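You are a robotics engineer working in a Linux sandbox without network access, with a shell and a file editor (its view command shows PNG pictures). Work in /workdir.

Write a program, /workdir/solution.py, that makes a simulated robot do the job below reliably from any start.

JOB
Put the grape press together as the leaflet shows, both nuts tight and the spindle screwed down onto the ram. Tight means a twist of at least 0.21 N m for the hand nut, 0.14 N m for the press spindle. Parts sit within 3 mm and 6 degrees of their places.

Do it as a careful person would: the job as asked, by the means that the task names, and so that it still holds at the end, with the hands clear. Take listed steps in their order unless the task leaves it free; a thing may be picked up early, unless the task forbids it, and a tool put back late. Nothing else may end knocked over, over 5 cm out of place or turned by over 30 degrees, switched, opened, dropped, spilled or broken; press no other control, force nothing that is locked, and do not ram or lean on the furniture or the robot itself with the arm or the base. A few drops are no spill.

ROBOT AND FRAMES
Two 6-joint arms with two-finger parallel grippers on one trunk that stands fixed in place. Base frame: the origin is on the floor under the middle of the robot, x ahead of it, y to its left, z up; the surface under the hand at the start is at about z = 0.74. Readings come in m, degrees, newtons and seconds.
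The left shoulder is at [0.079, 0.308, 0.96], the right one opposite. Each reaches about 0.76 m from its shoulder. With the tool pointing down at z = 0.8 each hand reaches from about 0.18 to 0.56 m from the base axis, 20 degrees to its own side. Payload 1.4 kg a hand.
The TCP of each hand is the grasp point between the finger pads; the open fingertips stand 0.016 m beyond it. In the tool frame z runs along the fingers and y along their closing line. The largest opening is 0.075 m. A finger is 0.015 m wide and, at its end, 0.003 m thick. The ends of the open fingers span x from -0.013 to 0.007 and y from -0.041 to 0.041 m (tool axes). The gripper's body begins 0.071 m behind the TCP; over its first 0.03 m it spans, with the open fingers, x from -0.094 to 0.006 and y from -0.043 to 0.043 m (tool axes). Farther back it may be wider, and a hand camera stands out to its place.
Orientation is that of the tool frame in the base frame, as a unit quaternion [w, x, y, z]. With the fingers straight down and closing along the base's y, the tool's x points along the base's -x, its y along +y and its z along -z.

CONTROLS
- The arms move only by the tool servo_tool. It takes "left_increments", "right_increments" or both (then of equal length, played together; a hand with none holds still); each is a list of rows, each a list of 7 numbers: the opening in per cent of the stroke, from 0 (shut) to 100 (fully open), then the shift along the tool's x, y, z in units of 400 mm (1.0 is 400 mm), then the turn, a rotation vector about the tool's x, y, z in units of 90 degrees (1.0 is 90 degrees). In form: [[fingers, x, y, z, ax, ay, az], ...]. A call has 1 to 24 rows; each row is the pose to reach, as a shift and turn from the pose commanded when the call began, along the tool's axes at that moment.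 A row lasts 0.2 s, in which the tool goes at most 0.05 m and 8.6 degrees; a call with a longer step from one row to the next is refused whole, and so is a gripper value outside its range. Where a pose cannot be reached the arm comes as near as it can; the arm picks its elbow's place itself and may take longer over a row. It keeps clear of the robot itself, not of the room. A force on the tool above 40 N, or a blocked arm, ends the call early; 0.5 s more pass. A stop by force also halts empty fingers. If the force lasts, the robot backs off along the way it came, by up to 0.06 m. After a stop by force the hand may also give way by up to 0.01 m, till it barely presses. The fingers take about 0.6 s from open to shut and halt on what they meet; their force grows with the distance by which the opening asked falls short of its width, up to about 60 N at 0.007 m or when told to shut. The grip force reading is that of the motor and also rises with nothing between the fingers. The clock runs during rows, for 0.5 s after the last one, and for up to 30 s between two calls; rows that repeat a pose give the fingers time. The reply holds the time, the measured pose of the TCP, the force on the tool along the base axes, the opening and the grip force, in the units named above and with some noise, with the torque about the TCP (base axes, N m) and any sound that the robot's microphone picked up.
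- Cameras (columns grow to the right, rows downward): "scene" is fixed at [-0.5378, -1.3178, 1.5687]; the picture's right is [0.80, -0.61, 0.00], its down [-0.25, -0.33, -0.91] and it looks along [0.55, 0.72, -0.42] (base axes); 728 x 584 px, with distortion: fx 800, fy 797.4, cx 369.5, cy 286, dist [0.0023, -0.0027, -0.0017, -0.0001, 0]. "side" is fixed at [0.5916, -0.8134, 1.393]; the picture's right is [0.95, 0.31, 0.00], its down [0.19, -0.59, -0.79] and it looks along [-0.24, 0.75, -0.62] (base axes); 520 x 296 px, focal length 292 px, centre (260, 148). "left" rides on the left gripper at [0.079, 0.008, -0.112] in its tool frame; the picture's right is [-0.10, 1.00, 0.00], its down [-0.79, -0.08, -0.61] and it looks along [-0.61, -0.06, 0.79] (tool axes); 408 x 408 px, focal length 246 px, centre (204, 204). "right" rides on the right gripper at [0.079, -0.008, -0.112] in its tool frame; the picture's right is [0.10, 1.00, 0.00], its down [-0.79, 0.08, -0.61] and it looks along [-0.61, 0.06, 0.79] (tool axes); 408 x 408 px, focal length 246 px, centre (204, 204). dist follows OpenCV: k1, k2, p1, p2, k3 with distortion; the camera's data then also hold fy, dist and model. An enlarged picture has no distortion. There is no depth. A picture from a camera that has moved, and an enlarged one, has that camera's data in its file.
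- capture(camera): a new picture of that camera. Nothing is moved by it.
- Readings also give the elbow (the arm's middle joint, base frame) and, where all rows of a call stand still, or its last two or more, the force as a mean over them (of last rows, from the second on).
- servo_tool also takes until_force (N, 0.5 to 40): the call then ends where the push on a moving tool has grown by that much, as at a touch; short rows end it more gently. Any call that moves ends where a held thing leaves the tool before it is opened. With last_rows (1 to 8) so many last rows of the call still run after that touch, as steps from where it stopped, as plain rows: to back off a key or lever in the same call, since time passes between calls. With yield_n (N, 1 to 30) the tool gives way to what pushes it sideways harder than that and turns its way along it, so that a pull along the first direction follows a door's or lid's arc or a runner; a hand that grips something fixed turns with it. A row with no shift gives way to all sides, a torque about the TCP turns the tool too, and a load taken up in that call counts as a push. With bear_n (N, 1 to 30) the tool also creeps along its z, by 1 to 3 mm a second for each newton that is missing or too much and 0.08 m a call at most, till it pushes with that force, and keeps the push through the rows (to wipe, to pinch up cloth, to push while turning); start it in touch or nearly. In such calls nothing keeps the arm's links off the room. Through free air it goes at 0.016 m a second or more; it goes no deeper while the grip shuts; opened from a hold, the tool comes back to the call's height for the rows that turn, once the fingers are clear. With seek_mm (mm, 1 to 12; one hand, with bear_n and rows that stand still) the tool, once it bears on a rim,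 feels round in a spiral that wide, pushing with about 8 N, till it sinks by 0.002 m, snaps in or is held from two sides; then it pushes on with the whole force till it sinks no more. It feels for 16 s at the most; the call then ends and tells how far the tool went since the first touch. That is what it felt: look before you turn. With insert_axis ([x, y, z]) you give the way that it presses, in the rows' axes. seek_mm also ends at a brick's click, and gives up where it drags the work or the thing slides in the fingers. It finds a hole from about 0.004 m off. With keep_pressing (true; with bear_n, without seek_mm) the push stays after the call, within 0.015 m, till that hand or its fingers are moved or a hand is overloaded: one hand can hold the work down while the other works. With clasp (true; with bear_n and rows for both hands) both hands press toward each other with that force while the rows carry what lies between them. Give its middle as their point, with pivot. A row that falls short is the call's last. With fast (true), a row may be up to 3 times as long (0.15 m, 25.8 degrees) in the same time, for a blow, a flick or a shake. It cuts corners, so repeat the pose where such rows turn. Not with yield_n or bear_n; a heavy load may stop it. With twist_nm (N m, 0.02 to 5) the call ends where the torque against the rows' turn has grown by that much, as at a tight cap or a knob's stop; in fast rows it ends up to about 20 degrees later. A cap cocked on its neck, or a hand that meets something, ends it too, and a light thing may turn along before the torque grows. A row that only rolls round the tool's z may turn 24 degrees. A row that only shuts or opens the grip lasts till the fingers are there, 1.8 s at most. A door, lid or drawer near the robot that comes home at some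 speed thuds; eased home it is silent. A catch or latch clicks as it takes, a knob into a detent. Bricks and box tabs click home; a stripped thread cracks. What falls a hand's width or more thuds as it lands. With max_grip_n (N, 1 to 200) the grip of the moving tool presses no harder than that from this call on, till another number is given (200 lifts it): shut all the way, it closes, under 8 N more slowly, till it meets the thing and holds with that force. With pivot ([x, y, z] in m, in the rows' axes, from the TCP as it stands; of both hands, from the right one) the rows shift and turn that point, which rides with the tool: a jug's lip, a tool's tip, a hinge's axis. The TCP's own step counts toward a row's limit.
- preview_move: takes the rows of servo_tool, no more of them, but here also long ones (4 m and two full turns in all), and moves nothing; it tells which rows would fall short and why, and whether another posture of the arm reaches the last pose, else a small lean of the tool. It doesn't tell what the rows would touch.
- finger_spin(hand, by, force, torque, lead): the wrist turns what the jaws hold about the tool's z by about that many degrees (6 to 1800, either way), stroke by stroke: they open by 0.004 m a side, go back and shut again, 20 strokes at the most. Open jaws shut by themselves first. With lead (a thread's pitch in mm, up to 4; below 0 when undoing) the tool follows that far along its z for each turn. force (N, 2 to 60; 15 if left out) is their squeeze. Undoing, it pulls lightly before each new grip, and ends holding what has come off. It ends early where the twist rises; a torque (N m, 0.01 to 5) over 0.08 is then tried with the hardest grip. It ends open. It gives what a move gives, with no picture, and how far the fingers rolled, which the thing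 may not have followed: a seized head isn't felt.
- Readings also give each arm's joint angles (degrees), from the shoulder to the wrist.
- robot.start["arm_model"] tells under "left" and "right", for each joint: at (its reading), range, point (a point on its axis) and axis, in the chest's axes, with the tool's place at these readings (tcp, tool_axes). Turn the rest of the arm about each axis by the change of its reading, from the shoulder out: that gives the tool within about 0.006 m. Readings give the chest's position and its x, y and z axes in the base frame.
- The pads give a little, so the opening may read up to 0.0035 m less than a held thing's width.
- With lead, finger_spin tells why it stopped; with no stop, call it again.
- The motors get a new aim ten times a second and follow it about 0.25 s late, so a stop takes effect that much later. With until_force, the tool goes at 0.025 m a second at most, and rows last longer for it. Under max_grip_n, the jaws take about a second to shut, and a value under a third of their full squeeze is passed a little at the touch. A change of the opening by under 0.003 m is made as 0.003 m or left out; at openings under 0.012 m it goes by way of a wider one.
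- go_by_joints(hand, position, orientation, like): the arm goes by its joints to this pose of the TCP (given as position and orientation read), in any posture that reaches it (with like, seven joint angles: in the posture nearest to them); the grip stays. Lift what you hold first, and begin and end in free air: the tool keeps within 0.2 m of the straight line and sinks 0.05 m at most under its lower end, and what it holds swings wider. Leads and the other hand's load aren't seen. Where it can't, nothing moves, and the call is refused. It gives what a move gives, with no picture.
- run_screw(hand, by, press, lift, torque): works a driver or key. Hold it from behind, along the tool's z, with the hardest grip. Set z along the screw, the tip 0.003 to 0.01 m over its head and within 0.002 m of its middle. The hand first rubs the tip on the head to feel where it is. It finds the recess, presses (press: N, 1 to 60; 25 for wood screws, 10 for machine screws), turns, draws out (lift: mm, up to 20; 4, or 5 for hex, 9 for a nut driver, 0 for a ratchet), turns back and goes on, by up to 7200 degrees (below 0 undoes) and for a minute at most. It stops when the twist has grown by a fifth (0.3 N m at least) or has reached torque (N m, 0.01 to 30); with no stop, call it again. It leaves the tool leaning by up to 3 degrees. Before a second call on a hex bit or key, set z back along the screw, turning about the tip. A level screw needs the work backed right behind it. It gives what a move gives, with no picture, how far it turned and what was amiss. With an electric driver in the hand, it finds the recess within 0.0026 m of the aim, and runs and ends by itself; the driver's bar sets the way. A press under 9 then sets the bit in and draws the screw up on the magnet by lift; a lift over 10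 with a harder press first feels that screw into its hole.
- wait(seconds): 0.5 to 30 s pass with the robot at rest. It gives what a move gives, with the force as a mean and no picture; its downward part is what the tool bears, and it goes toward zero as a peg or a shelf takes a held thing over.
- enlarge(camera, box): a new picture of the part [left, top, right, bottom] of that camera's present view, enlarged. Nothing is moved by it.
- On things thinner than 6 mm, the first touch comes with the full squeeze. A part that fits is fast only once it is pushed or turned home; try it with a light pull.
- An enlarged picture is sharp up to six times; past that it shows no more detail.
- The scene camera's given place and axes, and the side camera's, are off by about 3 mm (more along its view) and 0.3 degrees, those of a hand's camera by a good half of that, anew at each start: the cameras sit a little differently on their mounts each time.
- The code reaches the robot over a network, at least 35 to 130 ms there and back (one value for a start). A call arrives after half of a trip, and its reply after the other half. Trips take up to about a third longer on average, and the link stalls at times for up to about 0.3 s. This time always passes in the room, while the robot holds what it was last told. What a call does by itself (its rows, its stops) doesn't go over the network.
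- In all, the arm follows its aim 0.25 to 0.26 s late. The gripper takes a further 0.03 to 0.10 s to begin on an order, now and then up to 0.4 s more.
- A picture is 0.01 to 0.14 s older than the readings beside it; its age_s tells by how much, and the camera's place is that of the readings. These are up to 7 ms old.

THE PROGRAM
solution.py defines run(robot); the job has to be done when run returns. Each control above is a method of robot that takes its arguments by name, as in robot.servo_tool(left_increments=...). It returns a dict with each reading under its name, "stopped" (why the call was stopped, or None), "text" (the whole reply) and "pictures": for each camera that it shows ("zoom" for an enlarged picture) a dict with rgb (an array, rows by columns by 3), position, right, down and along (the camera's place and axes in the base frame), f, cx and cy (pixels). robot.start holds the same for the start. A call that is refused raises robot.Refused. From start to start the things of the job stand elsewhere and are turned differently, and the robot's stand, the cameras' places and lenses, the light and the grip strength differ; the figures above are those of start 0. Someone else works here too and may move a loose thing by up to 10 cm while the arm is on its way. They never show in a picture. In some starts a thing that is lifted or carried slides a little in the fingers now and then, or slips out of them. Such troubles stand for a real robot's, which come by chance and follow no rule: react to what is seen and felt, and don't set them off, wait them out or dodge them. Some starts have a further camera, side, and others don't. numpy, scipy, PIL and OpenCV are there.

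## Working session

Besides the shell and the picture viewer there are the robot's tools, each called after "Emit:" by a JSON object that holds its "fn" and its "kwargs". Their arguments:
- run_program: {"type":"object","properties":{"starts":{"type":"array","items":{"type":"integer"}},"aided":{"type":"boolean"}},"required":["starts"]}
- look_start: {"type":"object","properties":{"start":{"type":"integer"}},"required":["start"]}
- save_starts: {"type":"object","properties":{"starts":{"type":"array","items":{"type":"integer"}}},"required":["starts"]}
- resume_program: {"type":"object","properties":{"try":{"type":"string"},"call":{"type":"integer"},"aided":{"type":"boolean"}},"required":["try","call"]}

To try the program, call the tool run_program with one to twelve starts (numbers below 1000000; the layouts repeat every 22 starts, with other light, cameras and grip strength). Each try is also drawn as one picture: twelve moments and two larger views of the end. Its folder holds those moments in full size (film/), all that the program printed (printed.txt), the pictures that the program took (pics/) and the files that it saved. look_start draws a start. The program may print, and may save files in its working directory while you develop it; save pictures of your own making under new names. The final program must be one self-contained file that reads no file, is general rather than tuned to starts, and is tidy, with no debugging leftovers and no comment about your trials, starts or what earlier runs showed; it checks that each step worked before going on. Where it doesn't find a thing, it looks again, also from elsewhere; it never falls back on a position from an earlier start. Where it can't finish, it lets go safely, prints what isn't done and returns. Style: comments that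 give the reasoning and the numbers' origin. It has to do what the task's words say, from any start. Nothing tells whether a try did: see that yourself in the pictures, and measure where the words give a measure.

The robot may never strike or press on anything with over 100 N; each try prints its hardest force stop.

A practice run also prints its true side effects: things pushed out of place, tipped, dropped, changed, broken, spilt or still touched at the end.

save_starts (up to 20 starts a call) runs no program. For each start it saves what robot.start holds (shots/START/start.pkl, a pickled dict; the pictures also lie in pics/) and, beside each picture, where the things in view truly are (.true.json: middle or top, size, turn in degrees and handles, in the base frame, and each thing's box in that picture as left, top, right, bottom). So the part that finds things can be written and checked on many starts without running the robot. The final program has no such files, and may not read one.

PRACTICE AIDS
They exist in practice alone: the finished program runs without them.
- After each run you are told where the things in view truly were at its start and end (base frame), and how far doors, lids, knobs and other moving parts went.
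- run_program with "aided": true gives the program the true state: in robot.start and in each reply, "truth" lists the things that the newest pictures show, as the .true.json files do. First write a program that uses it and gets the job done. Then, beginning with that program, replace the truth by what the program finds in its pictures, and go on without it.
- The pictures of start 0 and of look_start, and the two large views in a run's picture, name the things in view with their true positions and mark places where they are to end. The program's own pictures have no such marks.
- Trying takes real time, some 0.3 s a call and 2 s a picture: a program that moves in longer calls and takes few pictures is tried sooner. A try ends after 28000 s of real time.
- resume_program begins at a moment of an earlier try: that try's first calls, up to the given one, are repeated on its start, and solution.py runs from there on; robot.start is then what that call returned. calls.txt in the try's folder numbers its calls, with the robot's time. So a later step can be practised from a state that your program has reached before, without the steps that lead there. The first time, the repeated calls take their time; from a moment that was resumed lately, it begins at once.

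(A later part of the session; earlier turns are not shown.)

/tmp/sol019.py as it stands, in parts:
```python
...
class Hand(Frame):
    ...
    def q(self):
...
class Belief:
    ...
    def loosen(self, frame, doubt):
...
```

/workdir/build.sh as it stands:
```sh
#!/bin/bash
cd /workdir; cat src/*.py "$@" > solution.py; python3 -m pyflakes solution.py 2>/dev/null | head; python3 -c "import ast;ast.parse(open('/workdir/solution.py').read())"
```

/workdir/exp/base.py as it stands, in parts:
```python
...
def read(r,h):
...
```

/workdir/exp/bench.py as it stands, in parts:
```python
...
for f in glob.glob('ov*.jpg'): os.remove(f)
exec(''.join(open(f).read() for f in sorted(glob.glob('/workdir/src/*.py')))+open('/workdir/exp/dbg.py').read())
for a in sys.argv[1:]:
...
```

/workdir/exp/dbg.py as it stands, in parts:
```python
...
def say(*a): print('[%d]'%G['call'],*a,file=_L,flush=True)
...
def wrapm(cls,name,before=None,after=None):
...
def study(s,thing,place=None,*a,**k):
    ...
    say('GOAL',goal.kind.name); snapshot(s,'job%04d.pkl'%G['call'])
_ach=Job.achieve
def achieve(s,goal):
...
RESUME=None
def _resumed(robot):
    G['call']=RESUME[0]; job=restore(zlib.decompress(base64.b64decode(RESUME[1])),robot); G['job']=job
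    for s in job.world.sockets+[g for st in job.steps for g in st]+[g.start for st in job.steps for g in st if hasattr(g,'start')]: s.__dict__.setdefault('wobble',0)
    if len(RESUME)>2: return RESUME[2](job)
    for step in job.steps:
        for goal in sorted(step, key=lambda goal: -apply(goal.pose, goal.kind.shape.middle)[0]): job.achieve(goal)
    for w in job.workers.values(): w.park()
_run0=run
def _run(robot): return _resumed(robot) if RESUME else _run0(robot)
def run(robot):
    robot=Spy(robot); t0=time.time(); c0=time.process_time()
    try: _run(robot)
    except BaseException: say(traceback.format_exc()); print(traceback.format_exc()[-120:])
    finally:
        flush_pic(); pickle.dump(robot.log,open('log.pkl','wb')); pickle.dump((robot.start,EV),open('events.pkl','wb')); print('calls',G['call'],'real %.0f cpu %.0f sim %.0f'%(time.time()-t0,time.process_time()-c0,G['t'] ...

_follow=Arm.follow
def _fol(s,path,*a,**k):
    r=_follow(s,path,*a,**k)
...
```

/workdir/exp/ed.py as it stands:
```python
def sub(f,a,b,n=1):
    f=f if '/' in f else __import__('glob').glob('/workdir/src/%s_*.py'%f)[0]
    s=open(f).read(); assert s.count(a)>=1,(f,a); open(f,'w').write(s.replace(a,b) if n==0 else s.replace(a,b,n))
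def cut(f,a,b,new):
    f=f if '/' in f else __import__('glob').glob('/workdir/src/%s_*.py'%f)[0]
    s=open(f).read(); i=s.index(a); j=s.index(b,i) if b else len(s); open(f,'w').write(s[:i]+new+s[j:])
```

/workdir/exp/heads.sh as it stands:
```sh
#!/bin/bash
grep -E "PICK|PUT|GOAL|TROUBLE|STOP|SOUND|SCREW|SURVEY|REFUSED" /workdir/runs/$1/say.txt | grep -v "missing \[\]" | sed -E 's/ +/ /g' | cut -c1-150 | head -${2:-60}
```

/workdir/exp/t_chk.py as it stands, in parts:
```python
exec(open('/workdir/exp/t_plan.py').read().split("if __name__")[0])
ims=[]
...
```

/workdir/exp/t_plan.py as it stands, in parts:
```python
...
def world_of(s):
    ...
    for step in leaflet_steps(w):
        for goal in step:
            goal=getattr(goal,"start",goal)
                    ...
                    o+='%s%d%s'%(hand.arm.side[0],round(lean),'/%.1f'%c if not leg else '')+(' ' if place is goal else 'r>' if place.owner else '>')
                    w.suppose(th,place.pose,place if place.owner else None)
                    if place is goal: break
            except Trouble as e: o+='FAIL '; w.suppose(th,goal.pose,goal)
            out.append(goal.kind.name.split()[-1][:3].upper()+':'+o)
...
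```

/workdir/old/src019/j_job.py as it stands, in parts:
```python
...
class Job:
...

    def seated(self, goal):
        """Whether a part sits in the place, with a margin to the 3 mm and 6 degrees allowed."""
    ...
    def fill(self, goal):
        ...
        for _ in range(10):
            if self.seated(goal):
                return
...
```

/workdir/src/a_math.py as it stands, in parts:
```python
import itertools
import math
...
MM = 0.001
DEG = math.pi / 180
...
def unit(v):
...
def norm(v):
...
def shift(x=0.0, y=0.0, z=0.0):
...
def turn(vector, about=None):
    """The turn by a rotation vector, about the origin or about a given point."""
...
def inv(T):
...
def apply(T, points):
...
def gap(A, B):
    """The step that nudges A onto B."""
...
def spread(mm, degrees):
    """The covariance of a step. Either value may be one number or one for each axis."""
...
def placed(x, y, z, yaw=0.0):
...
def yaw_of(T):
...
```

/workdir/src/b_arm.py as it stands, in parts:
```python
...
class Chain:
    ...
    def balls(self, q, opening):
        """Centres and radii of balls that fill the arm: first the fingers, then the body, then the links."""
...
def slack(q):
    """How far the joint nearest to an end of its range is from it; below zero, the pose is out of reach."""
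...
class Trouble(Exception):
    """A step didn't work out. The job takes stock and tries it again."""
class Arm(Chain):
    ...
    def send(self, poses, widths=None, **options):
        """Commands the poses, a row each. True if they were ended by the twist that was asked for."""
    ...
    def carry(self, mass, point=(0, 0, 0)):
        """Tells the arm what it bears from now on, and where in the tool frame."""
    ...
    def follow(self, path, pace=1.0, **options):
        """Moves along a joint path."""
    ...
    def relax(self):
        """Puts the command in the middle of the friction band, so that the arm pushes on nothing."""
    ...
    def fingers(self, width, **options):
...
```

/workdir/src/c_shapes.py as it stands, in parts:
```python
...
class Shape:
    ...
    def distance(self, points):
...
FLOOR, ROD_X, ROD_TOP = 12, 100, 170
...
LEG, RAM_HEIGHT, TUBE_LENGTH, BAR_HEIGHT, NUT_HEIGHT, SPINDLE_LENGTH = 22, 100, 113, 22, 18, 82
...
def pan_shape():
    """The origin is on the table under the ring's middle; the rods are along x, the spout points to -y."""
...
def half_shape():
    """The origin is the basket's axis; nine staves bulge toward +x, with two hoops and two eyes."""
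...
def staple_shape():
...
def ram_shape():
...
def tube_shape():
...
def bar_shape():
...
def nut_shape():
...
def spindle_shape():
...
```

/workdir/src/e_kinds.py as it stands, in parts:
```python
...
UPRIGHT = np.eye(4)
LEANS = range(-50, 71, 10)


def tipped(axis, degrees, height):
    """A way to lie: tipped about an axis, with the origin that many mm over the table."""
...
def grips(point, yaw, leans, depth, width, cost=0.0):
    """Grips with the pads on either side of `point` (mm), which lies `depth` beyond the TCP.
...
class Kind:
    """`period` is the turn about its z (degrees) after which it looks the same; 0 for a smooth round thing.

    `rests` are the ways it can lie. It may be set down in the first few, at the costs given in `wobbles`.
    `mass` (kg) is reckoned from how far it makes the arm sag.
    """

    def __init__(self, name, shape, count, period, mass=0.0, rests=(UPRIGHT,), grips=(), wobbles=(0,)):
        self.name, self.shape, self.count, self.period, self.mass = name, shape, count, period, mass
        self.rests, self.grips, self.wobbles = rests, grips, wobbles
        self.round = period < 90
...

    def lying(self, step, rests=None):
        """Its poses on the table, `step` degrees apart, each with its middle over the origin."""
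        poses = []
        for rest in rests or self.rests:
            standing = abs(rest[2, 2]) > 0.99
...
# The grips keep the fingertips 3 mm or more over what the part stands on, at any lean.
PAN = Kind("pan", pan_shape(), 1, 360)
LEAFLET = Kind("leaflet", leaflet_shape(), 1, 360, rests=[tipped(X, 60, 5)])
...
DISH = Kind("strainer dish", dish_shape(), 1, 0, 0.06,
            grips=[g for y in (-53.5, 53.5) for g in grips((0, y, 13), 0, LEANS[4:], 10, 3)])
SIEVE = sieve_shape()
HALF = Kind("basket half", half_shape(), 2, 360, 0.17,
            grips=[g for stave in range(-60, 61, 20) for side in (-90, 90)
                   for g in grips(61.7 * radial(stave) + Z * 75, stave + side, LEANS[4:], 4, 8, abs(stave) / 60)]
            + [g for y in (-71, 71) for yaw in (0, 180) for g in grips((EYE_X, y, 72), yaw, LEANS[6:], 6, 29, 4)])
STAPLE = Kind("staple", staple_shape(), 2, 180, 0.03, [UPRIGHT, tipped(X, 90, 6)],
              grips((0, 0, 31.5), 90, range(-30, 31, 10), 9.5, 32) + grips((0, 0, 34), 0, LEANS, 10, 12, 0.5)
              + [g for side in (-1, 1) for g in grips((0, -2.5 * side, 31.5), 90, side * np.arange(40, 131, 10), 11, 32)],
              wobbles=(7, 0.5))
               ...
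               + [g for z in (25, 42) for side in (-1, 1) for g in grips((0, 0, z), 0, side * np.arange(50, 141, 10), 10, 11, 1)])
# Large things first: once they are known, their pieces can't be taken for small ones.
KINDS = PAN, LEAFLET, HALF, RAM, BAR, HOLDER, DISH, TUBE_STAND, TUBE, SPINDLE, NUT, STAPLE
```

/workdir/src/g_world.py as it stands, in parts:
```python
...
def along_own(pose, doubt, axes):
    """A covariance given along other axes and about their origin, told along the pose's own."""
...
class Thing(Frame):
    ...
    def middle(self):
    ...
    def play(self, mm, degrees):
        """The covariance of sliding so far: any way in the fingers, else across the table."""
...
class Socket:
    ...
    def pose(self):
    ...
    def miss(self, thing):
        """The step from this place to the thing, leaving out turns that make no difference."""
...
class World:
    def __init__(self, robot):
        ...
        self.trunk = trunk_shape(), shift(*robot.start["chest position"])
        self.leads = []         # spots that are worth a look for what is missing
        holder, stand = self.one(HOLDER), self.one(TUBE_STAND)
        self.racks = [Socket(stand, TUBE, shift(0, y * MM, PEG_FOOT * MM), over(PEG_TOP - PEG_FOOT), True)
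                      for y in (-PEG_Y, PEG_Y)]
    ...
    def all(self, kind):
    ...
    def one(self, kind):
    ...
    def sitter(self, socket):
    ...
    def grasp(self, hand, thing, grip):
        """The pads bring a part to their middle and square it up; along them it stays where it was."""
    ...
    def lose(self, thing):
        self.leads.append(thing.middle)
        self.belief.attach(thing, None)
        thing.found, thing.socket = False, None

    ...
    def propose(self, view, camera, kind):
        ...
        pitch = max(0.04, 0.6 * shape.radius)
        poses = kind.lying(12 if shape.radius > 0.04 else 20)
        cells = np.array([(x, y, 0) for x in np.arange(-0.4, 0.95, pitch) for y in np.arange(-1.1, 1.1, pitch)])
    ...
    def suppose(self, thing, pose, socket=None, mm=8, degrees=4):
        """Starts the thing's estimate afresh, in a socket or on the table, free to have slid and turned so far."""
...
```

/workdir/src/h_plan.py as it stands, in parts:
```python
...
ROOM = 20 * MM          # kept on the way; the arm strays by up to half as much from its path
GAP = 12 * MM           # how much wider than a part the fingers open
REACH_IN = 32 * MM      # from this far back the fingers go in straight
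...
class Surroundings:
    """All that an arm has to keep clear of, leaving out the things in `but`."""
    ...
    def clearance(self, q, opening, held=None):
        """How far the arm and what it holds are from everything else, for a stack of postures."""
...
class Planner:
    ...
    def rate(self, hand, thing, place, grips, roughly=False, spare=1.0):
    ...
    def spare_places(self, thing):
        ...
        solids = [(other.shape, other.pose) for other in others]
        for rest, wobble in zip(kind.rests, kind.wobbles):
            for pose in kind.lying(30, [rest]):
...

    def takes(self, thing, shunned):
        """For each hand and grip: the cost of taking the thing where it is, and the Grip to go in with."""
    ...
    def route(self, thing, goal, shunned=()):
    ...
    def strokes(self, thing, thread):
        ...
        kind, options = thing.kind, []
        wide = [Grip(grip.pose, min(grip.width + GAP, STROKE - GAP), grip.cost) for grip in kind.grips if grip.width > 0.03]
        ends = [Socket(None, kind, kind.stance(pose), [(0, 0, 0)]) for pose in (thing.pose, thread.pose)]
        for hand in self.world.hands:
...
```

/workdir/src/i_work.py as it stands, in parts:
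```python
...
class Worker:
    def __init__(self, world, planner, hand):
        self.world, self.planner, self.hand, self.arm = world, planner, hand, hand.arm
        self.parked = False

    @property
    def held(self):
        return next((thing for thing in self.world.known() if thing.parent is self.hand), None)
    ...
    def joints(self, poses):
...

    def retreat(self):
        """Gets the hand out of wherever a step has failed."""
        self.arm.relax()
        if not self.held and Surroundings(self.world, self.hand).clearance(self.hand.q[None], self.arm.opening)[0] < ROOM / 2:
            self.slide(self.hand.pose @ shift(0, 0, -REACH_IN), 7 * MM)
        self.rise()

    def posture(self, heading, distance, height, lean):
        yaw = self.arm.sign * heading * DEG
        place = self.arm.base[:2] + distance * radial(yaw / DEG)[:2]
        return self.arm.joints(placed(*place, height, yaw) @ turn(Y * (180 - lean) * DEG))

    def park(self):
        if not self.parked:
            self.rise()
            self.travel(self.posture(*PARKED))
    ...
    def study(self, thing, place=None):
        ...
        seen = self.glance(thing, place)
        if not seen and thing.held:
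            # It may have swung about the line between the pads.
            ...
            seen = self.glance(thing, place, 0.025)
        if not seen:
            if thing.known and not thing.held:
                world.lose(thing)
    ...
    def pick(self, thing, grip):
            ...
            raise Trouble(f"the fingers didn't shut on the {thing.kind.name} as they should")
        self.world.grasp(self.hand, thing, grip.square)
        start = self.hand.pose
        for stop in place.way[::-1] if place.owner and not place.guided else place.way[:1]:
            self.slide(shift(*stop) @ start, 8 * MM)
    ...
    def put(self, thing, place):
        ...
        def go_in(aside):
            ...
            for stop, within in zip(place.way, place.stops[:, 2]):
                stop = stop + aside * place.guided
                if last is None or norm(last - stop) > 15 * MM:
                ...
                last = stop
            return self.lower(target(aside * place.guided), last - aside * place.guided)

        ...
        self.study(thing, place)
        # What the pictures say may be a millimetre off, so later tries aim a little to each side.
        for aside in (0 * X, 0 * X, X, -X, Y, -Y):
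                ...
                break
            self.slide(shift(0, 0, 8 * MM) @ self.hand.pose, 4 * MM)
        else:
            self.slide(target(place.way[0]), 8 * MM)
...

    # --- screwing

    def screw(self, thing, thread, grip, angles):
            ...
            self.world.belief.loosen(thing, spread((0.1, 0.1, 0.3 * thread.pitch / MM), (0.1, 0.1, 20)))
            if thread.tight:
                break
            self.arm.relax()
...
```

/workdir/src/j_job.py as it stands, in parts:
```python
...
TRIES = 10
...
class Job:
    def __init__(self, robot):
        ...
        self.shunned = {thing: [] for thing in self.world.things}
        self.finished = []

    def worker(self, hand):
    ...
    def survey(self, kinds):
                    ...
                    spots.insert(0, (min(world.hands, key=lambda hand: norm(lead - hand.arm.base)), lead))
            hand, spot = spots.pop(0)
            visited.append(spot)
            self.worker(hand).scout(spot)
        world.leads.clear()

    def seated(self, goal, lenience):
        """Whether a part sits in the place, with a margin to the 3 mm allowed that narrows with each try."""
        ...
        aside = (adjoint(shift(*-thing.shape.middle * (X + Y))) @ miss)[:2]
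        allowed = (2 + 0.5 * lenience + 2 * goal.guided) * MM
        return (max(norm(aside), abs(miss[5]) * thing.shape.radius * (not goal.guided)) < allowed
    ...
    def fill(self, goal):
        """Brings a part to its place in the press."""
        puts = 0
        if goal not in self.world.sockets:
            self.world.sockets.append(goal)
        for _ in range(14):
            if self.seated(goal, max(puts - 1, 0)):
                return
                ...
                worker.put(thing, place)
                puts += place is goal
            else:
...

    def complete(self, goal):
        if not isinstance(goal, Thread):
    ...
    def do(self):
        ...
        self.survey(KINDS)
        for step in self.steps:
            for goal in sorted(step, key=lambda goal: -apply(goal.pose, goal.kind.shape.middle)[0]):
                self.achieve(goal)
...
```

View /workdir/mine/m.png

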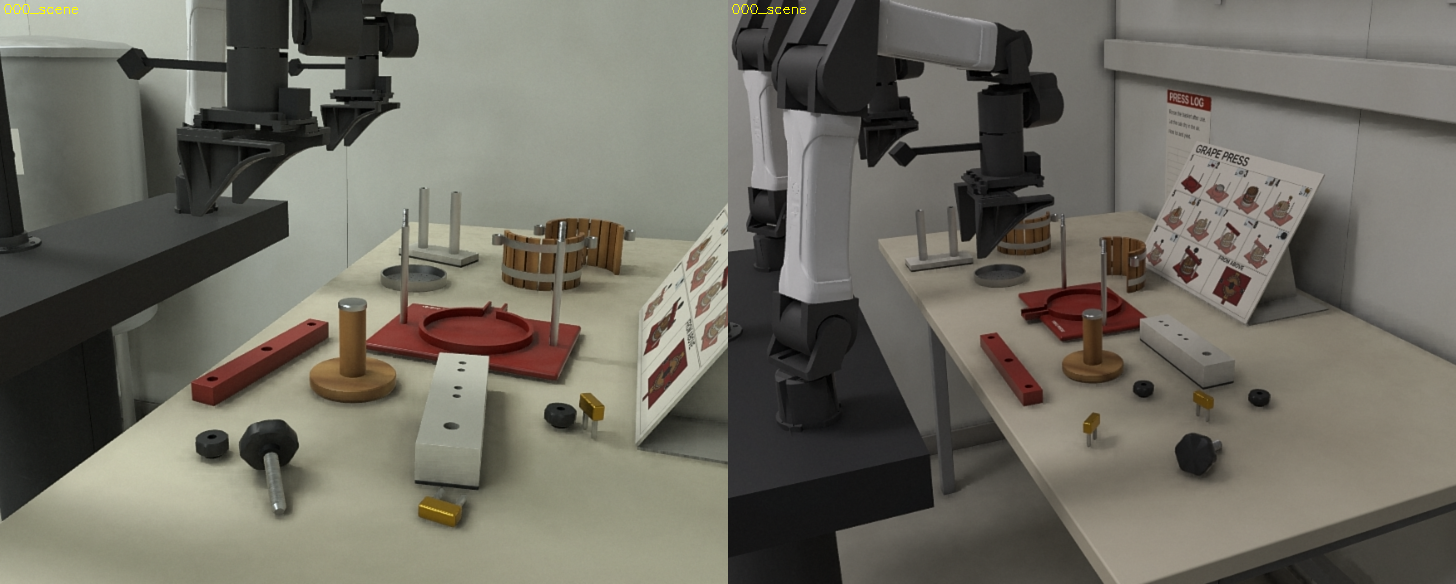

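```bash
cd /workdir && python3 - <<'P'
exec(open('exp/ed.py').read())
cut('/workdir/exp/t_plan.py',"        for goal in step:","                    w.suppose(th,place.pose",'''        for goal in sorted(step, key=lambda goal: -apply(goal.pose, goal.kind.shape.middle)[0]):
            thread=goal; goal=getattr(goal,"start",goal)
            def cost(t):
                try: return pl.route(t,goal)[3]
                except Trouble: return 1e9
            c=[t for t in w.all(goal.kind) if t.root is not pan]
            th=min(c,key=lambda t:cost(t) if t.known else 2e9) if len(c)>1 else c[0]; o=''
            if not th.known: out.append('?'); continue
            try:
                for leg in range(4):
                    hand,g,place,c=pl.route(th,goal); lean=math.atan2(-(inv(placed(0,0,0,0))@g.pose)[:3,0]@Z,-g.pose[2,2])/DEG
                    o+='%s%d%s%s'%(hand.arm.side[0],round(lean),'m'*(g.square is not g),'/%.1f'%c if not leg else '')+(' ' if place is goal else 'r>' if place.owner else '>' if place.pose[2,2]>.99 else '_>')
''')
sub('/workdir/exp/t_plan.py',"            except Trouble as e:","                if thread is not goal:\n                    h,g,a=pl.strokes(th,thread); o+='[%s%d,%d] '%(h.arm.side[0],round(math.atan2(-g.pose[2,0],-g.pose[2,2])/DEG),(a[0]-a[-1])/DEG+.5)\n            except Trouble as e:")
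P
cat > /tmp/t2.py <<'P'
exec(open('/workdir/exp/t_plan.py').read().split("if __name__")[0])
w=world_of(2); pl=Planner(w); th=[t for t in w.all(STAPLE) if t.pose[2,2]<.5][0]; print(th.pose)
h=w.hands[1]
for g in STAPLE.grips:
    r=[pl.rate(h,th,th.place,[g],True).min(),pl.rate(h,th,th.place,[g]).min(),pl.rate(h,th,th.place,g.makeshifts,True,.6).min(),pl.rate(h,th,th.place,g.makeshifts,False,.6).min()]
    if min(r)<99: print(round(math.atan2(-g.pose[2,0],-g.pose[2,2])/DEG),g.width,np.round(r,1))
P
export OMP_NUM_THREADS=1 OPENBLAS_NUM_THREADS=1; python3 /tmp/t2.py; python3 exp/t_plan.py 2 3 5 6
```

```text
[[ 0.95  0.   -0.31  0.6 ]
 [-0.31  0.   -0.95 -0.21]
 [ 0.    1.    0.    0.75]
 [ 0.    0.    0.    1.  ]]
-30 0.032 [1.8 inf 1.8 inf]
-20 0.032 [1.5 inf 1.5 inf]
-10 0.032 [2.3 inf 2.3 inf]
0 0.032 [inf inf 3.7 inf]
10 0.032 [inf inf 1.6 inf]
20 0.032 [1.2 inf 1.  inf]
30 0.032 [1.  inf 0.9 inf]
-40 0.032 [2.1 inf 2.1 2.1]
-50 0.032 [2.5 inf 2.5 2.5]
-60 0.032 [2.9 2.9 2.9 2.9]
-70 0.032 [3.5 3.5 3.4 3.4]
-80 0.032 [inf inf 5.7 5.7]
-90 0.032 [inf inf 6.9 8.9]
-100 0.032 [ inf  inf  7.3 10.6]
-110 0.032 [ inf  inf  9.4 13.4]
-120 0.032 [ inf  inf 10.8  inf]
-130 0.032 [ inf  inf 13.1  inf]
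40 0.032 [0.9 inf 0.9 inf]
50 0.032 [0.9 inf 0.9 0.9]
60 0.032 [1. 1. 1. 1.]
70 0.032 [1.2 1.2 1.2 1.2]
80 0.032 [1.7 1.7 1.7 1.7]
90 0.032 [2.5 2.5 2.5 2.5]
100 0.032 [inf inf 5.8 5.8]
110 0.032 [inf inf 5.9 5.9]
120 0.032 [inf inf 7.8 8.6]
130 0.032 [ inf  inf  7.9 10. ]
2 10s DIS:l0/2.8 HAL:l40/4.3 HAL:l30/5.1>l20 STA:FAIL STA:r60/3.3 RAM:l30/0.6 TUB:l50/3.0 TUB:l30/0.8 CRO:l30/0.7 NUT:l50/2.4 [l50,90] NUT:r50/2.3 [l10,180] SPI:r60/3.1 [l40,120] 
3 19s DIS:l0/3.5 HAL:l30/6.1>l30 HAL:l40/8.5>l20 STA:l30/3.2 STA:r40/2.6 RAM:l40/0.8 TUB:l30/0.8 TUB:l40/2.8 CRO:l30/1.3 NUT:l20/0.4 [l20,135] NUT:r40/0.9 [l40,120] SPI:r120/9.7_>l50 [l40,120] 
5 26s DIS:l0/3.8 HAL:l40/8.5>l30 HAL:l51m/12.2 STA:l50/4.8 STA:r60/3.2 RAM:l40/0.9 TUB:l40/1.0 TUB:l50/3.2 CRO:FAIL NUT:l50/1.9 [l50,135] NUT:r50/1.3 [r70,105] SPI:r-20/5.3_>l40 [l50,120] 
6 29s DIS:l0/3.1 HAL:l30/5.2>l20 HAL:l30/3.0 STA:r0/11.5>l20 STA:l60/3.4 RAM:l10/0.2 TUB:l30/0.8 TUB:l30/0.8 CRO:l20/0.7 NUT:l20/0.6 [l30,135] NUT:l40/0.9 [l10,180] SPI:r70/3.2 [l30,135] 
```

```bash
cd /workdir && cat > /tmp/t2.py <<'P'
exec(open('/workdir/exp/t_plan.py').read().split("if __name__")[0])
w=world_of(2); pl=Planner(w); steps=leaflet_steps(w)
for st in steps[:2]:
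    for g,t in zip(st,w.all(st[0].kind)): w.suppose(t,g.pose,g)
L=lambda g:round(math.atan2(-g.pose[2,0],-g.pose[2,2])/DEG)
for th in w.all(STAPLE):
    print('staple',th.middle/MM,yaw_of(th.pose)/DEG)
    T=pl.takes(th,[]); n=len(STAPLE.grips)
    print(' takes',[('lr'[i//n],i%n,L(g),round(c,1),g.square is not g) for i,(c,g) in enumerate(T) if c<99])
    for h in w.hands: print(' rough',[(i,L(g),round(c,1)) for i,g in enumerate(STAPLE.grips) for c in [pl.rate(h,th,th.place,g.makeshifts,True,.6).min()] if c<99])
for g in steps[2]:
    print('goal',g.pose[:3,3]/MM,yaw_of(g.pose)/DEG)
    for h in w.hands: print('  ',h.arm.side,[(i,L(STAPLE.grips[i]),round(c,1)) for i,c in enumerate(pl.rate(h,th,g,STAPLE.grips).min(axis=1).tolist()) if c<99])
P
export OMP_NUM_THREADS=1 OPENBLAS_NUM_THREADS=1; python3 /tmp/t2.py | sed 's/np.float64//g'
```

```text
staple [702.   -55.   758.62] -62.0
 takes [('l', 17, 61, (15.9), True), ('l', 18, 62, (14.8), True), ('r', 30, 46, (10.0), True), ('r', 31, 48, (9.4), True), ('r', 32, 55, (12.9), True), ('r', 33, 64, (14.5), True)]
 rough [(17, 50, (9.2)), (18, 60, (5.6)), (19, 70, (3.9)), (32, 60, (12.7)), (33, 70, (10.2)), (34, 80, (10.5))]
 rough [(30, 40, (6.6)), (31, 50, (1.0)), (32, 60, (0.7)), (33, 70, (0.7)), (34, 80, (0.8)), (35, 90, (0.9)), (36, 100, (1.5)), (37, 110, (7.7))]
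staple [ 596. -228.  746.] -18.00000000000001
 takes [('r', 22, -60, (2.9), False), ('r', 23, -70, (3.5), False), ('r', 32, 60, (1.0), False), ('r', 33, 70, (1.2), False), ('r', 34, 80, (1.7), False), ('r', 35, 90, (2.5), False)]
 rough []
 rough [(0, -30, (1.8)), (1, -20, (1.5)), (2, -10, (2.3)), (3, 0, (3.7)), (4, 10, (1.6)), (5, 20, (1.0)), (6, 30, (0.9)), (20, -40, (2.1)), (21, -50, (2.5)), (22, -60, (2.9)), (23, -70, (3.4)), (24, -80, (5.7)), (25, -90, (6.9)), (26, -100, (7.3)), (27, -110, (9.4)), (28, -120, (10.8)), (29, -130, (13.1)), (30, 40, (0.9)), (31, 50, (0.9)), (32, 60, (1.0)), (33, 70, (1.2)), (34, 80, (1.7)), (35, 90, (2.5)), (36, 100, (5.8)), (37, 110, (5.9)), (38, 120, (7.8)), (39, 130, (7.9))]
goal [557.59 233.65 808.  ] 174.0
   left []
   right []
goal [541.49  80.5  808.  ] 174.0
   left [(0, -30, 3.8), (1, -20, 2.9), (2, -10, 4.3), (30, 40, 2.6), (31, 50, 3.8)]
   right [(31, 50, 2.5), (32, 60, 2.4), (33, 70, 2.4)]
```

```bash
cd /workdir && cat >> /tmp/t2.py <<'P'
g=steps[2][0]; h=w.hands[0]; S=Surroundings(w,h,[th])
for i,gr in enumerate(STAPLE.grips[:20]):
  for k,Sx in enumerate(STAPLE.turns):
    T=g.pose@Sx@gr.pose; poses=np.array([T@shift(0,0,-b) for b in (0,.4*REACH_IN,REACH_IN)]+[shift(*s)@T for s in g.way]); q=h.arm.joints(poses)
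    if slack(q).min()>0:
        c,r=S.balls(q,gr.width+GAP); out=[]
        for sh,P in S.solids:
            d=sh.distance(apply(inv(P),c))-r
            if d.min()<.006: out.append(([k_.name for k_ in KINDS if k_.shape is sh],round(d.min()/MM,1),np.unravel_index(d.argmin(),d.shape)[0].item(),(apply(inv(poses[0]),c[0,d.min(0).argmin()])/MM).round().tolist()))
        print(i,L(gr),k,'slack %.0f'%(slack(q).min()/DEG),out)
P
python3 /tmp/t2.py | sed 's/np.float64//g' | tail -n +15
```

```text
2 -10 1 slack 0 [(['basket half'], (5.1), 0, [-1.0, 23.0, 15.0]), (['basket half'], (5.1), 0, [-1.0, -23.0, 15.0])]
3 0 1 slack 1 [(['basket half'], (5.3), 0, [-1.0, 23.0, 15.0]), (['basket half'], (5.3), 0, [-1.0, -23.0, 15.0])]
4 10 0 slack 0 [(['basket half'], (5.1), 0, [2.0, -23.0, 15.0]), (['basket half'], (5.1), 0, [2.0, 23.0, 15.0])]
13 10 1 slack 4 [(['basket half'], (-1.6), 0, [5.0, -13.0, 15.0]), (['basket half'], (-0.5), 0, [-1.0, -13.0, 15.0])]
14 20 1 slack 35 [(['basket half'], (-2.2), 0, [5.0, -13.0, 15.0]), (['basket half'], (-0.1), 0, [-1.0, -13.0, 15.0])]
15 30 1 slack 54 [(['basket half'], (-1.5), 0, [5.0, -13.0, 15.0]), (['basket half'], (-0.4), 0, [2.0, -13.0, 15.0])]
16 40 1 slack 66 [(['basket half'], (-0.4), 0, [5.0, -13.0, 15.0]), (['basket half'], (-0.8), 0, [2.0, -13.0, 15.0])]
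17 50 1 slack 52 [(['basket half'], (-0.4), 0, [5.0, -14.0, 10.0]), (['basket half'], (-0.5), 0, [2.0, -13.0, 14.0])]
18 60 1 slack 40 [(['basket half'], (-0.8), 0, [5.0, -14.0, 11.0]), (['basket half'], (-1.2), 0, [5.0, -13.0, 15.0])]
19 70 1 slack 31 [(['basket half'], (-0.8), 0, [5.0, -14.0, 10.0]), (['basket half'], (-2.3), 0, [5.0, -13.0, 14.0])]
```

```bash
cd /workdir && sed -n '/^def pan_shape/,/^def nut_shape/p' src/c_shapes.py | grep -v "^$" | grep -v "staple_shape" | head -110; grep -h -A0 " held" runs/020_start*/say.txt runs/021*/say.txt | cut -c1-80 | head -20
```

```text
def pan_shape():
    """The origin is on the table under the ring's middle; the rods are along x, the spout points to -y."""
    s = Shape(3.5)
    s.box(RED, (-122.2, -90.1, 1.9), (122.2, 90.1, 12), bevel=4.9)
    for radius, face in ((74, OUT), (68, IN)):
        s.arc(Z * 23.6, radius, face, UP, -78, 258)
        s.arc(Z * 12, radius, face, face, -78, 258)
    s.ring(RED, 0, 0, 68, 74, 11, 23.6)
    for sign in (-1, 1):
        s.cylinder(STEEL, sign * ROD_X, 0, 5, 12, 148, ends=(UP,))
        s.cylinder(STEEL, sign * ROD_X, 0, 3.85, 148, ROD_TOP - 1, ends=())
        s.arc((sign * ROD_X, 0, ROD_TOP), 2.9, (1, 1), UP)
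        s.box(RED, (sign * 11.7 - 2, -118, 12), (sign * 11.7 + 2, -74, 23.6))
    return s.done()
def dish_shape():
    s = Shape(3)
    s.cylinder(STEEL, 0, 0, 55, 0, 17, bore=52)
    s.arc(Z * 17, 52, IN, UP)
    s.arc(Z * DISH_FLOOR, 52, IN, IN)
    s.ring(STEEL, 0, 0, 0, 52, 0, DISH_FLOOR - 0.5)
    return s.done()
def sieve_shape():
    """The four circles on which the dish's holes lie."""
    s = Shape(0.8)
    for k in range(1, 5):
        s.hole(0, 0, DISH_FLOOR, k * SIEVE_STEP)
    s.ring(STEEL, 0, 0, 52, 55, 0, 17)
    return s.done()
def half_shape():
    """The origin is the basket's axis; nine staves bulge toward +x, with two hoops and two eyes."""
    s = Shape(4)
    for middle in range(-80, 81, 20):
        for radius, face in ((65.2, OUT), (57.3, IN)):
            s.arc(0 * Z, radius, face, DOWN, middle - 8.6, middle + 8.6)
            s.arc(Z * 85, radius, face, UP, middle - 8.6, middle + 8.6)
    for sign in (-1, 1):
        out = radial(sign * 88.8)
        end = sign * np.cross(Z, out)
        s.line(out * 57.3, out * 57.3 + Z * 85, -out, end)
        s.line(out * 65.2, out * 65.2 + Z * 85, out, end)
        s.line(out * 57.3 + Z * 85, out * 65.2 + Z * 85, Z, end)
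    s.ring(WARM, 0, 0, 57.3, 65.2, 0, 85, from_x=1.7)
    for bottom, top in ((15.8, 28.8), (63.9, 76.9)):
        s.arc(Z * bottom, 66.3, OUT, DOWN, -88, 88)
        s.arc(Z * top, 66.3, OUT, UP, -88, 88)
        s.ring(STEEL, 0, 0, 65, 66.3, bottom, top, from_x=1.7)
    for y in (-EYE_Y, EYE_Y):
        s.cylinder(STEEL, EYE_X, y, 8.6, 62, EYE_TOP)
        s.hole(EYE_X, y, EYE_TOP, 5.7)
    return s.done()
    s = Shape(1.5)
    s.box(WARM, (-15.9, -5.9, LEG), (15.9, 5.9, 37.9), bevel=2.2)
    for x in (-EYE_X, EYE_X):
        s.cylinder(STEEL, x, 0, 2.65, 3, LEG, ends=())
        s.ring(STEEL, x, 0, 0, 1.5, 0, 3)
    return s.done()
def ram_shape():
    s = Shape(3)
    s.cylinder(WARM, 0, 0, 48.6, 0.8, 15.1)
    s.cylinder(WARM, 0, 0, 15, 15.1, 94, ends=(DOWN,))
    s.cylinder(STEEL, 0, 0, 16, 94, RAM_HEIGHT - 1)
    s.arc(Z * RAM_HEIGHT, 15, (1, 1), UP)
    return s.done()
def tube_shape():
    s = Shape(2)
    s.cylinder(STEEL, 0, 0, 9.5, 0, TUBE_LENGTH, bore=6)
    s.hole(0, 0, TUBE_LENGTH, 6.7)
    s.hole(0, 0, 0, 6.7, DOWN)
    return s.done()
def bar_shape():
    s = Shape(3)
    s.box(RED, (-118, -15, 0), (118, 15, BAR_HEIGHT))
    for x, radius in ((-ROD_X, 6), (0, 6.85), (ROD_X, 6)):
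        s.hole(x, 0, BAR_HEIGHT, radius)
        s.hole(x, 0, 0, radius, DOWN)
    return s.done()
def nut_shape():
[71]  held (5.4 0.8 1.1|0.2 0.1 0.0) open 2.3 tilt 0
--
[121]  held (0.1 -1.7 -1.3|-2.5 0.3 -0.8) open 8.2 tilt 51
--
[180]  held (1.3 1.5 -0.0|0.3 0.1 0.3) open 7.8 tilt 40
--
[232]  held (-14.7 0.2 16.1|140.3 0.6 112.5) open 30.9 tilt 50
--
[281]  held (-6.4 0.1 2.1|-60.1 0.1 -169.2) open 31.1 tilt 20
--
[327]  held (-3.7 -0.0 -2.2|0.3 -0.1 -0.2) open 30.8 tilt 30
--
[388]  held (0.1 0.2 1.5|-0.4 0.1 0.2) open 30.2 tilt 20
--
[487]  held (-0.2 0.1 -1.7|-0.0 -0.4 0.0) open 16.9 tilt 41
--
[70]  held (2.3 -0.5 -1.0|-0.4 0.1 0.1) open 2.2 tilt 10
--
[116]  held (0.9 -0.9 0.2|-0.1 -0.2 1.3) open 7.2 tilt 30
--
```

```bash
cd /workdir && cp -r src old/src023 && python3 - <<'P'
exec(open('exp/ed.py').read())
# ---- kinds
sub('e','''    `rests` are the ways it can lie. It may be set down in the first few, at the costs given in `wobbles`.
''','''    `rests` are the ways it usually lies, `falls` those after a fall. It may be set down in the first few of
    them, at the costs given in `wobbles`.
''')
sub('e','rests=(UPRIGHT,), grips=(), wobbles=(0,)):','rests=(UPRIGHT,), falls=(), grips=(), wobbles=(0,)):')
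sub('e','self.rests, self.grips, self.wobbles = rests, grips, wobbles','self.rests, self.falls, self.grips, self.wobbles = list(rests), list(falls), grips, wobbles')
sub('e','def lying(self, step, rests=None):','def lying(self, step, rests):')
sub('e','for rest in rests or self.rests:','for rest in rests:')
sub('e','PAN = Kind("pan", pan_shape(), 1, 360)','''PAN = Kind("pan", pan_shape(), 1, 360,
           grips=[g for x in (-ROD_X, ROD_X) for yaw in range(0, 360, 20) for g in grips((x, 0, 65), yaw, (50, 60), 0, 10)])''')
sub('e','''HALF = Kind("basket half", half_shape(), 2, 360, 0.17,
''','''HALF = Kind("basket half", half_shape(), 2, 360, 0.17, falls=[tipped(Y, 90, 66.3), tipped(Y, -90, -1.4)],
''')
cut('e','STAPLE = Kind','# Large things','''STAPLE = Kind("staple", staple_shape(), 2, 180, 0.03, [UPRIGHT, tipped(X, 90, 6)], wobbles=(7, 0.5),
              grips=grips((0, 0, 31.5), 90, range(-30, 31, 10), 9.5, 32) + grips((0, 0, 34), 0, LEANS, 10, 12, 0.5)
              + [g for side in (-1, 1) for g in grips((0, -2.5 * side, 31.5), 90, side * np.arange(40, 131, 10), 11, 32)]
              + grips((0, 0, 37.7), 0, LEANS[5:], 10, 12, 1.5))
RAM = Kind("ram", ram_shape(), 1, 0, 0.12, falls=[tipped(Y, 111, 50.8)], wobbles=(0, 1),
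           grips=grips((0, 0, 88), 0, LEANS, 4, 30) + grips((0, 0, 85), 0, LEVEL, 6, 30, 2))
TUBE = Kind("spacer tube", tube_shape(), 2, 0, 0.05, falls=[tipped(Y, 90, 9.5)], wobbles=(1, 2),
            grips=grips((0, 0, 100), 0, LEANS, 4, 19) + grips((0, 0, 80), 0, LEANS, 4, 19, 0.7)
            + grips((0, 0, 85), 0, LEVEL, 10, 19, 2))
BAR = Kind("crossbar", bar_shape(), 1, 180, 0.2,
           grips=[g for x in (0, -20, 20, -40, 40, -60, 60) for g in grips((x, 0, 15), 0, LEANS[1:10], 5, 30, abs(x) / 15)])
NUT = Kind("nut", nut_shape(), 2, 45, 0.02, falls=[tipped(Y, 90, 16), tipped(X, 180, NUT_HEIGHT)], wobbles=(0, 3),
           grips=grips((0, 0, 11.5), 0, LEANS, 10, 31) + grips((0, 0, 9), 0, [*LEVEL, -170, -150, 150, 170], 11, 31, 2))
SPINDLE = Kind("spindle", spindle_shape(), 1, 60, 0.07, [tipped(Y, 73, 5), tipped(X, 180, SPINDLE_LENGTH), UPRIGHT],
               grips=grips((0, 0, 74.5), 0, range(-110, 131, 10), 6, 48)
               + [g for z in (25, 42) for side in (-1, 1) for g in grips((0, 0, z), 0, side * np.arange(50, 141, 10), 10, 11, 1)])
''')
sub('e','LEANS = range(-50, 71, 10)\n','LEANS = range(-50, 71, 10)\nLEVEL = [side * lean for side in (-1, 1) for lean in range(50, 141, 15)]     # for a round part that lies on its side\n')
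# ---- world
sub('g','        poses = kind.lying(12 if shape.radius > 0.04 else 20)','        poses = kind.lying(12 if shape.radius > 0.04 else 20, kind.rests + kind.falls * self.thorough)')
sub('g','''what is missing
        holder, stand''','''what is missing
        self.thorough = False   # whether things are looked for that may have fallen
        holder, stand''')
sub('g','''        self.leads.append(thing.middle)
''','''        self.leads.append(thing.middle)
        self.thorough = True
''')
sub('h','for rest, wobble in zip(kind.rests, kind.wobbles):','for rest, wobble in zip(kind.rests + kind.falls, kind.wobbles):')
sub('h','for grip in kind.grips if grip.width > 0.03]','for grip in kind.grips\n                if grip.width > 0.03 and grip.pose[2, 2] < -0.3]')
# ---- work
sub('i','''        self.parked = False

    @property''','''        self.parked = False
        self.gripped = 0        # the opening with which the part in the hand was taken

    @property''')
cut('i','    def retreat(self):','    def posture','''    def retreat(self):
        """Gets the hand out of wherever a step has failed, and checks that it still holds its part."""
        self.arm.relax()
        if self.held:
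            self.arm.fingers(0)
            if self.arm.opening < self.gripped / 2:
                self.world.lose(self.held)
                self.arm.carry(0)
        elif self.arm.width == 0:
            self.arm.fingers(self.arm.opening + GAP)
        if not self.held and Surroundings(self.world, self.hand).clearance(self.hand.q[None], self.arm.opening)[0] < ROOM / 2:
            self.slide(self.hand.pose @ shift(0, 0, -REACH_IN), 7 * MM)
        self.rise()

''')
cut('i','''        if not seen and thing.held:''','''        if not seen:
            if thing.known''','''        for swing in (12, 35):
            if not seen and thing.held:
                # It may have slid, or swung about the line between the pads.
                world.belief.loosen(thing, along_own(thing.pose, spread((4, 1, 4), (3, swing, 3)), self.hand.pose))
                seen = self.glance(thing, place, 0.025)
''')
sub('i','''        self.world.grasp(self.hand, thing, grip.square)
''','''        self.world.grasp(self.hand, thing, grip.square)
        self.gripped = self.arm.opening
''')
cut('i','        # What the pictures say may','                break\n            self.slide(shift(0, 0, 8','''        # What the pictures say may be off, most of all along the line of sight, so later tries aim a little aside.
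        sight = unit(gap(self.world.cameras[self.hand].pose, place.pose)[:3] * (X + Y))
        asides = np.array([(0, 0), (0, 0), (1.5, 0), (-1.5, 0), (0, 1.2), (0, -1.2), (3, 0), (-3, 0)]) * MM
        for aside in asides @ [sight, np.cross(Z, sight)] if place.guided else np.zeros((3, 3)):
            if go_in(aside):
''')
sub('i','stop = stop + aside * place.guided','stop = stop + aside')
sub('i','self.lower(target(aside * place.guided), last - aside * place.guided)','self.lower(target(aside), last - aside)')
sub('i','''    # --- screwing
''','''    def tug(self, pan, grip):
        """Draws the pan a little toward the shoulder by one of its rods."""
        self.reach_for(pan, grip, UPRIGHT)
        self.clutch(pan, FULL_GRIP)
        start, way = self.hand.pose, unit((self.arm.base - self.hand.pose[:3, 3]) * (X + Y))
        # The pan slides at some 10 N, by which time the soft arm's command is 30 mm ahead.
        for _ in range(12):
            self.arm.send([shift(*way * step * MM) @ self.arm.command for step in (3, 6, 6)])
            drawn = gap(start, self.hand.pose)[:3] * (X + Y)
            if norm(drawn) > 25 * MM:
                break
        # A plate of this size, pulled at a rod, swings about a point half as far beyond its middle.
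        lever = (start[:3, 3] - pan.pose[:3, 3]) * (X + Y) * 1.5
        swing = np.cross(lever, drawn) / (lever @ lever)
        pan.local = shift(*drawn) @ turn(swing, start[:3, 3]) @ pan.local
        self.world.belief.loosen(pan, pan.play(5, 4))
        self.let_go(grip.width)
        self.study(pan)
        self.rise()

    def clutch(self, thing, force):
        """Shuts the fingers on a thing that stays where it is."""
        self.arm.fingers(0, max_grip_n=force)
        if abs(self.arm.opening - thing.kind.grips[0].width) > 4 * MM:
            raise Trouble(f"the fingers didn't shut on the {thing.kind.name} as they should")

    # --- screwing
''')
cut('i','''            if thread.tight:
                break''',None,'''            thread.start.local = shift(0, 0, thread.miss(thing)[2]) @ thread.local
            if thread.tight:
                break
            self.arm.relax()
            self.arm.fingers(grip.width + GAP)
            self.arm.follow(self.joints(poses(run[reached::-1])))
            if stroke % 3 == 2 and self.glance(thing, thread):
                down |= thread.miss(thing)[2] < 0.2 * MM
            self.settle(poses(angles)[0], (1.2 if down else 2.5) * MM)
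        self.let_go(grip.width)
        self.glance(thing, thread)
        self.rise()
        thread.tight = thread.tight and thread.miss(thing)[2] < 3 * MM
        if not thread.tight:
            raise Trouble(f"the {thing.kind.name} doesn't get tight on its seat")
''')
# ---- job
sub('j','''        self.finished = []
''','''        self.puts = collections.Counter()
''')
sub('j','''            hand, spot = spots.pop(0)
''','''            hand, spot = spots.pop(0)
            world.thorough |= len(visited) >= 2 * len(LOOKOUTS[0])
''')
sub('j','''    def seated(self, goal, lenience):''','''    def seated(self, goal):''')
sub('j','(2 + 0.5 * lenience + 2 * goal.guided)','(2 + 0.5 * max(self.puts[goal] - 1, 0) + 2 * goal.guided)')
sub('j','''        puts = 0
''','')
sub('j','self.seated(goal, max(puts - 1, 0))','self.seated(goal)')
sub('j','puts += place is goal','self.puts[place] += 1')
cut('j','    def complete(self',None,'''    def bring_near(self):
        """The crossbar's flat sides don't let the tool lean for reach. Where it is lacking, the pan is drawn nearer."""
        world, pan, bar = self.world, self.world.one(PAN), self.world.one(BAR)
        goal = next(step[0] for step in self.steps if step[0].kind is BAR)
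        # Two tugs move the pan by under 30 mm and 20 degrees.
        while self.puts[pan] < 2 and min(self.planner.rate(hand, bar, goal, BAR.grips, True).min() for hand in world.hands) > 4.5:
            hand = min(world.hands, key=lambda hand: norm(hand.arm.base - pan.middle))
            side = apply(inv(pan.pose), hand.arm.base)[0]
            near_rod = [grip for grip in PAN.grips if grip.pose[0, 3] * side > 0]
            self.puts[pan] += 1
            self.worker(hand).tug(pan, near_rod[self.planner.rate(hand, pan, pan.place, near_rod).argmin()])

    def done(self, goal):
        return goal.tight if isinstance(goal, Thread) else self.seated(goal)

    def complete(self, goal):
        self.survey([PAN, goal.kind])
        if goal.kind is DISH and not any(worker.held for worker in self.workers.values()):
            self.bring_near()
        if not isinstance(goal, Thread):
            return self.fill(goal)
        self.fill(goal.start)
        thing = self.world.sitter(goal.start)
        hand, grip, angles = self.planner.strokes(thing, goal)
        self.worker(hand).screw(thing, goal, grip, angles)

    def persist(self, action, *arguments, tries=TRIES):
        """Tries an action until it works. Returns what went wrong last if it never does."""
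        reason = None
        for _ in range(tries):
            try:
                for worker in self.workers.values():
                    if reason and not worker.parked:
                        worker.retreat()
                return action(*arguments)
            except (Trouble, self.world.robot.Refused) as trouble:
                reason = str(trouble)
        return reason

    def clear_hands(self):
        """Sets down what a hand still holds, and parks both arms."""
        for hand, worker in self.workers.items():
            if worker.held:
                self.worker(hand).put(worker.held, self.planner.haven(worker.held))
        for worker in self.workers.values():
            worker.park()

    def assemble(self):
        """Returns why it had to stop, or None."""
        self.persist(self.clear_hands)
        self.persist(self.survey, KINDS, tries=3)
        for step in self.steps:
            if not self.world.one(PAN).known and (self.persist(self.survey, [PAN]) or not self.world.one(PAN).known):
                return "the pan isn't found"
            # The farther place comes first, so that no part is in the arm's way; then both are checked again.
            for goal in 2 * sorted(step, key=lambda goal: -apply(goal.pose, goal.kind.shape.middle)[0]):
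                reason = not self.done(goal) and self.persist(self.complete, goal)
                if reason:
                    return reason
            self.steps_done += 1
        return None


def run(robot):
    job = Job(robot)
    reason = job.assemble()
    job.persist(job.clear_hands, tries=3)
    if reason:
        print(f"Not done: {', '.join(step[0].kind.name for step in job.steps[job.steps_done:])}, because {reason}.")
    else:
        print("The press is put together, with the nuts and the spindle tight.")
''')
sub('j','''        self.puts = collections.Counter()
''','''        self.puts = collections.Counter()
        self.steps_done = 0
''')
sub('j','        for step in self.steps:\n            if not self','        for step in self.steps[self.steps_done:]:\n            if not self')
sub('h','''    def takes(self''','''    def haven(self, thing):
        """The nearest spare place in which the hand can set down what it holds."""
        for place in sorted(self.spare_places(thing), key=lambda place: norm(gap(thing.pose, place.pose)[:3]) + place.wobble):
            if self.rate(thing.parent, thing, place, [thing.grip], spare=0.4).min() < np.inf:
                return place
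        raise Trouble(f"there is no place to set the {thing.kind.name} down")

    def takes(self''')
sub('a','import itertools','import collections\nimport itertools')
# dbg
cut('/workdir/exp/dbg.py','_ach=Job.achieve','EV=[]','''wrapm(Job,'complete',_snap)
wrapm(Worker,'tug',lambda s,p,g:say('TUG',s.arm.side,p.pose[:3,3]/MM,yaw_of(p.pose)/DEG),lambda s,r,p,g:say(' TUGGED',p.pose[:3,3]/MM,yaw_of(p.pose)/DEG))
wrapm(World,'lose',lambda s,t:say('LOSE',t.kind.name,t.middle/MM))
''')
cut('/workdir/exp/dbg.py','    for s in job.world.sockets+','_run0=run','''    if len(RESUME)>2: return RESUME[2](job)
    print(job.assemble()); job.persist(job.clear_hands,tries=3)
''')
sub('/workdir/exp/heads.sh','|SCREW|','|SCREW|TUG|LOSE|')
P
head -24 src/a_math.py; ./build.sh exp/dbg.py; cat > /tmp/t2.py <<'P'
exec(open('/workdir/exp/t_plan.py').read().split("if __name__")[0])
for s in range(20):
    w=world_of(s); pl=Planner(w); g=leaflet_steps(w)[5][0]
    print(s,'%.1f/%.1f'%tuple(min(pl.rate(h,w.one(BAR),g,BAR.grips,r).min() for h in w.hands) for r in(True,False)),end=' | ')
P
export OMP_NUM_THREADS=1 OPENBLAS_NUM_THREADS=1; python3 /tmp/t2.py; python3 exp/t_plan.py 2
```

```text
import collections
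import itertools
import math
from functools import cached_property
from typing import NamedTuple

import cv2
import numpy as np
from numpy.lib.stride_tricks import sliding_window_view
from scipy.sparse.csgraph import shortest_path
from scipy.spatial import KDTree

# ---------------------------------------------------------------------------
# Poses: 4 x 4 matrices, metres and radians unless a name says otherwise
# ---------------------------------------------------------------------------
MM = 0.001
DEG = math.pi / 180
X, Y, Z = np.eye(3)


def unit(v):
    v = np.asarray(v, float)
    return v / np.maximum(np.linalg.norm(v, axis=-1, keepdims=True), 1e-12)

0 0.6/0.6 | 1 0.1/0.1 | 2 0.3/0.3 | 3 0.7/0.7 | 4 0.2/0.2 | 5 inf/inf | 6 0.5/0.5 | 7 0.0/0.0 | 8 0.3/0.3 | 9 0.1/0.1 | 10 0.1/0.1 | 11 0.1/0.1 | 12 0.1/0.1 | 13 0.3/0.3 | 14 0.1/0.1 | 15 0.0/0.0 | 16 0.2/0.2 | 17 0.0/0.0 | 18 0.2/0.2 | 19 0.7/0.7 | 2 16s DIS:l0/2.8 HAL:l40/4.3 HAL:l30/5.1>l20 STA:r60/17.0>l20 STA:r48m/11.9 RAM:l30/0.6 TUB:l50/3.0 TUB:l30/0.8 CRO:l30/0.7 NUT:l50/2.4 [l50,90] NUT:r50/2.3 [l10,180] SPI:r60/3.1 [l40,120] 
```

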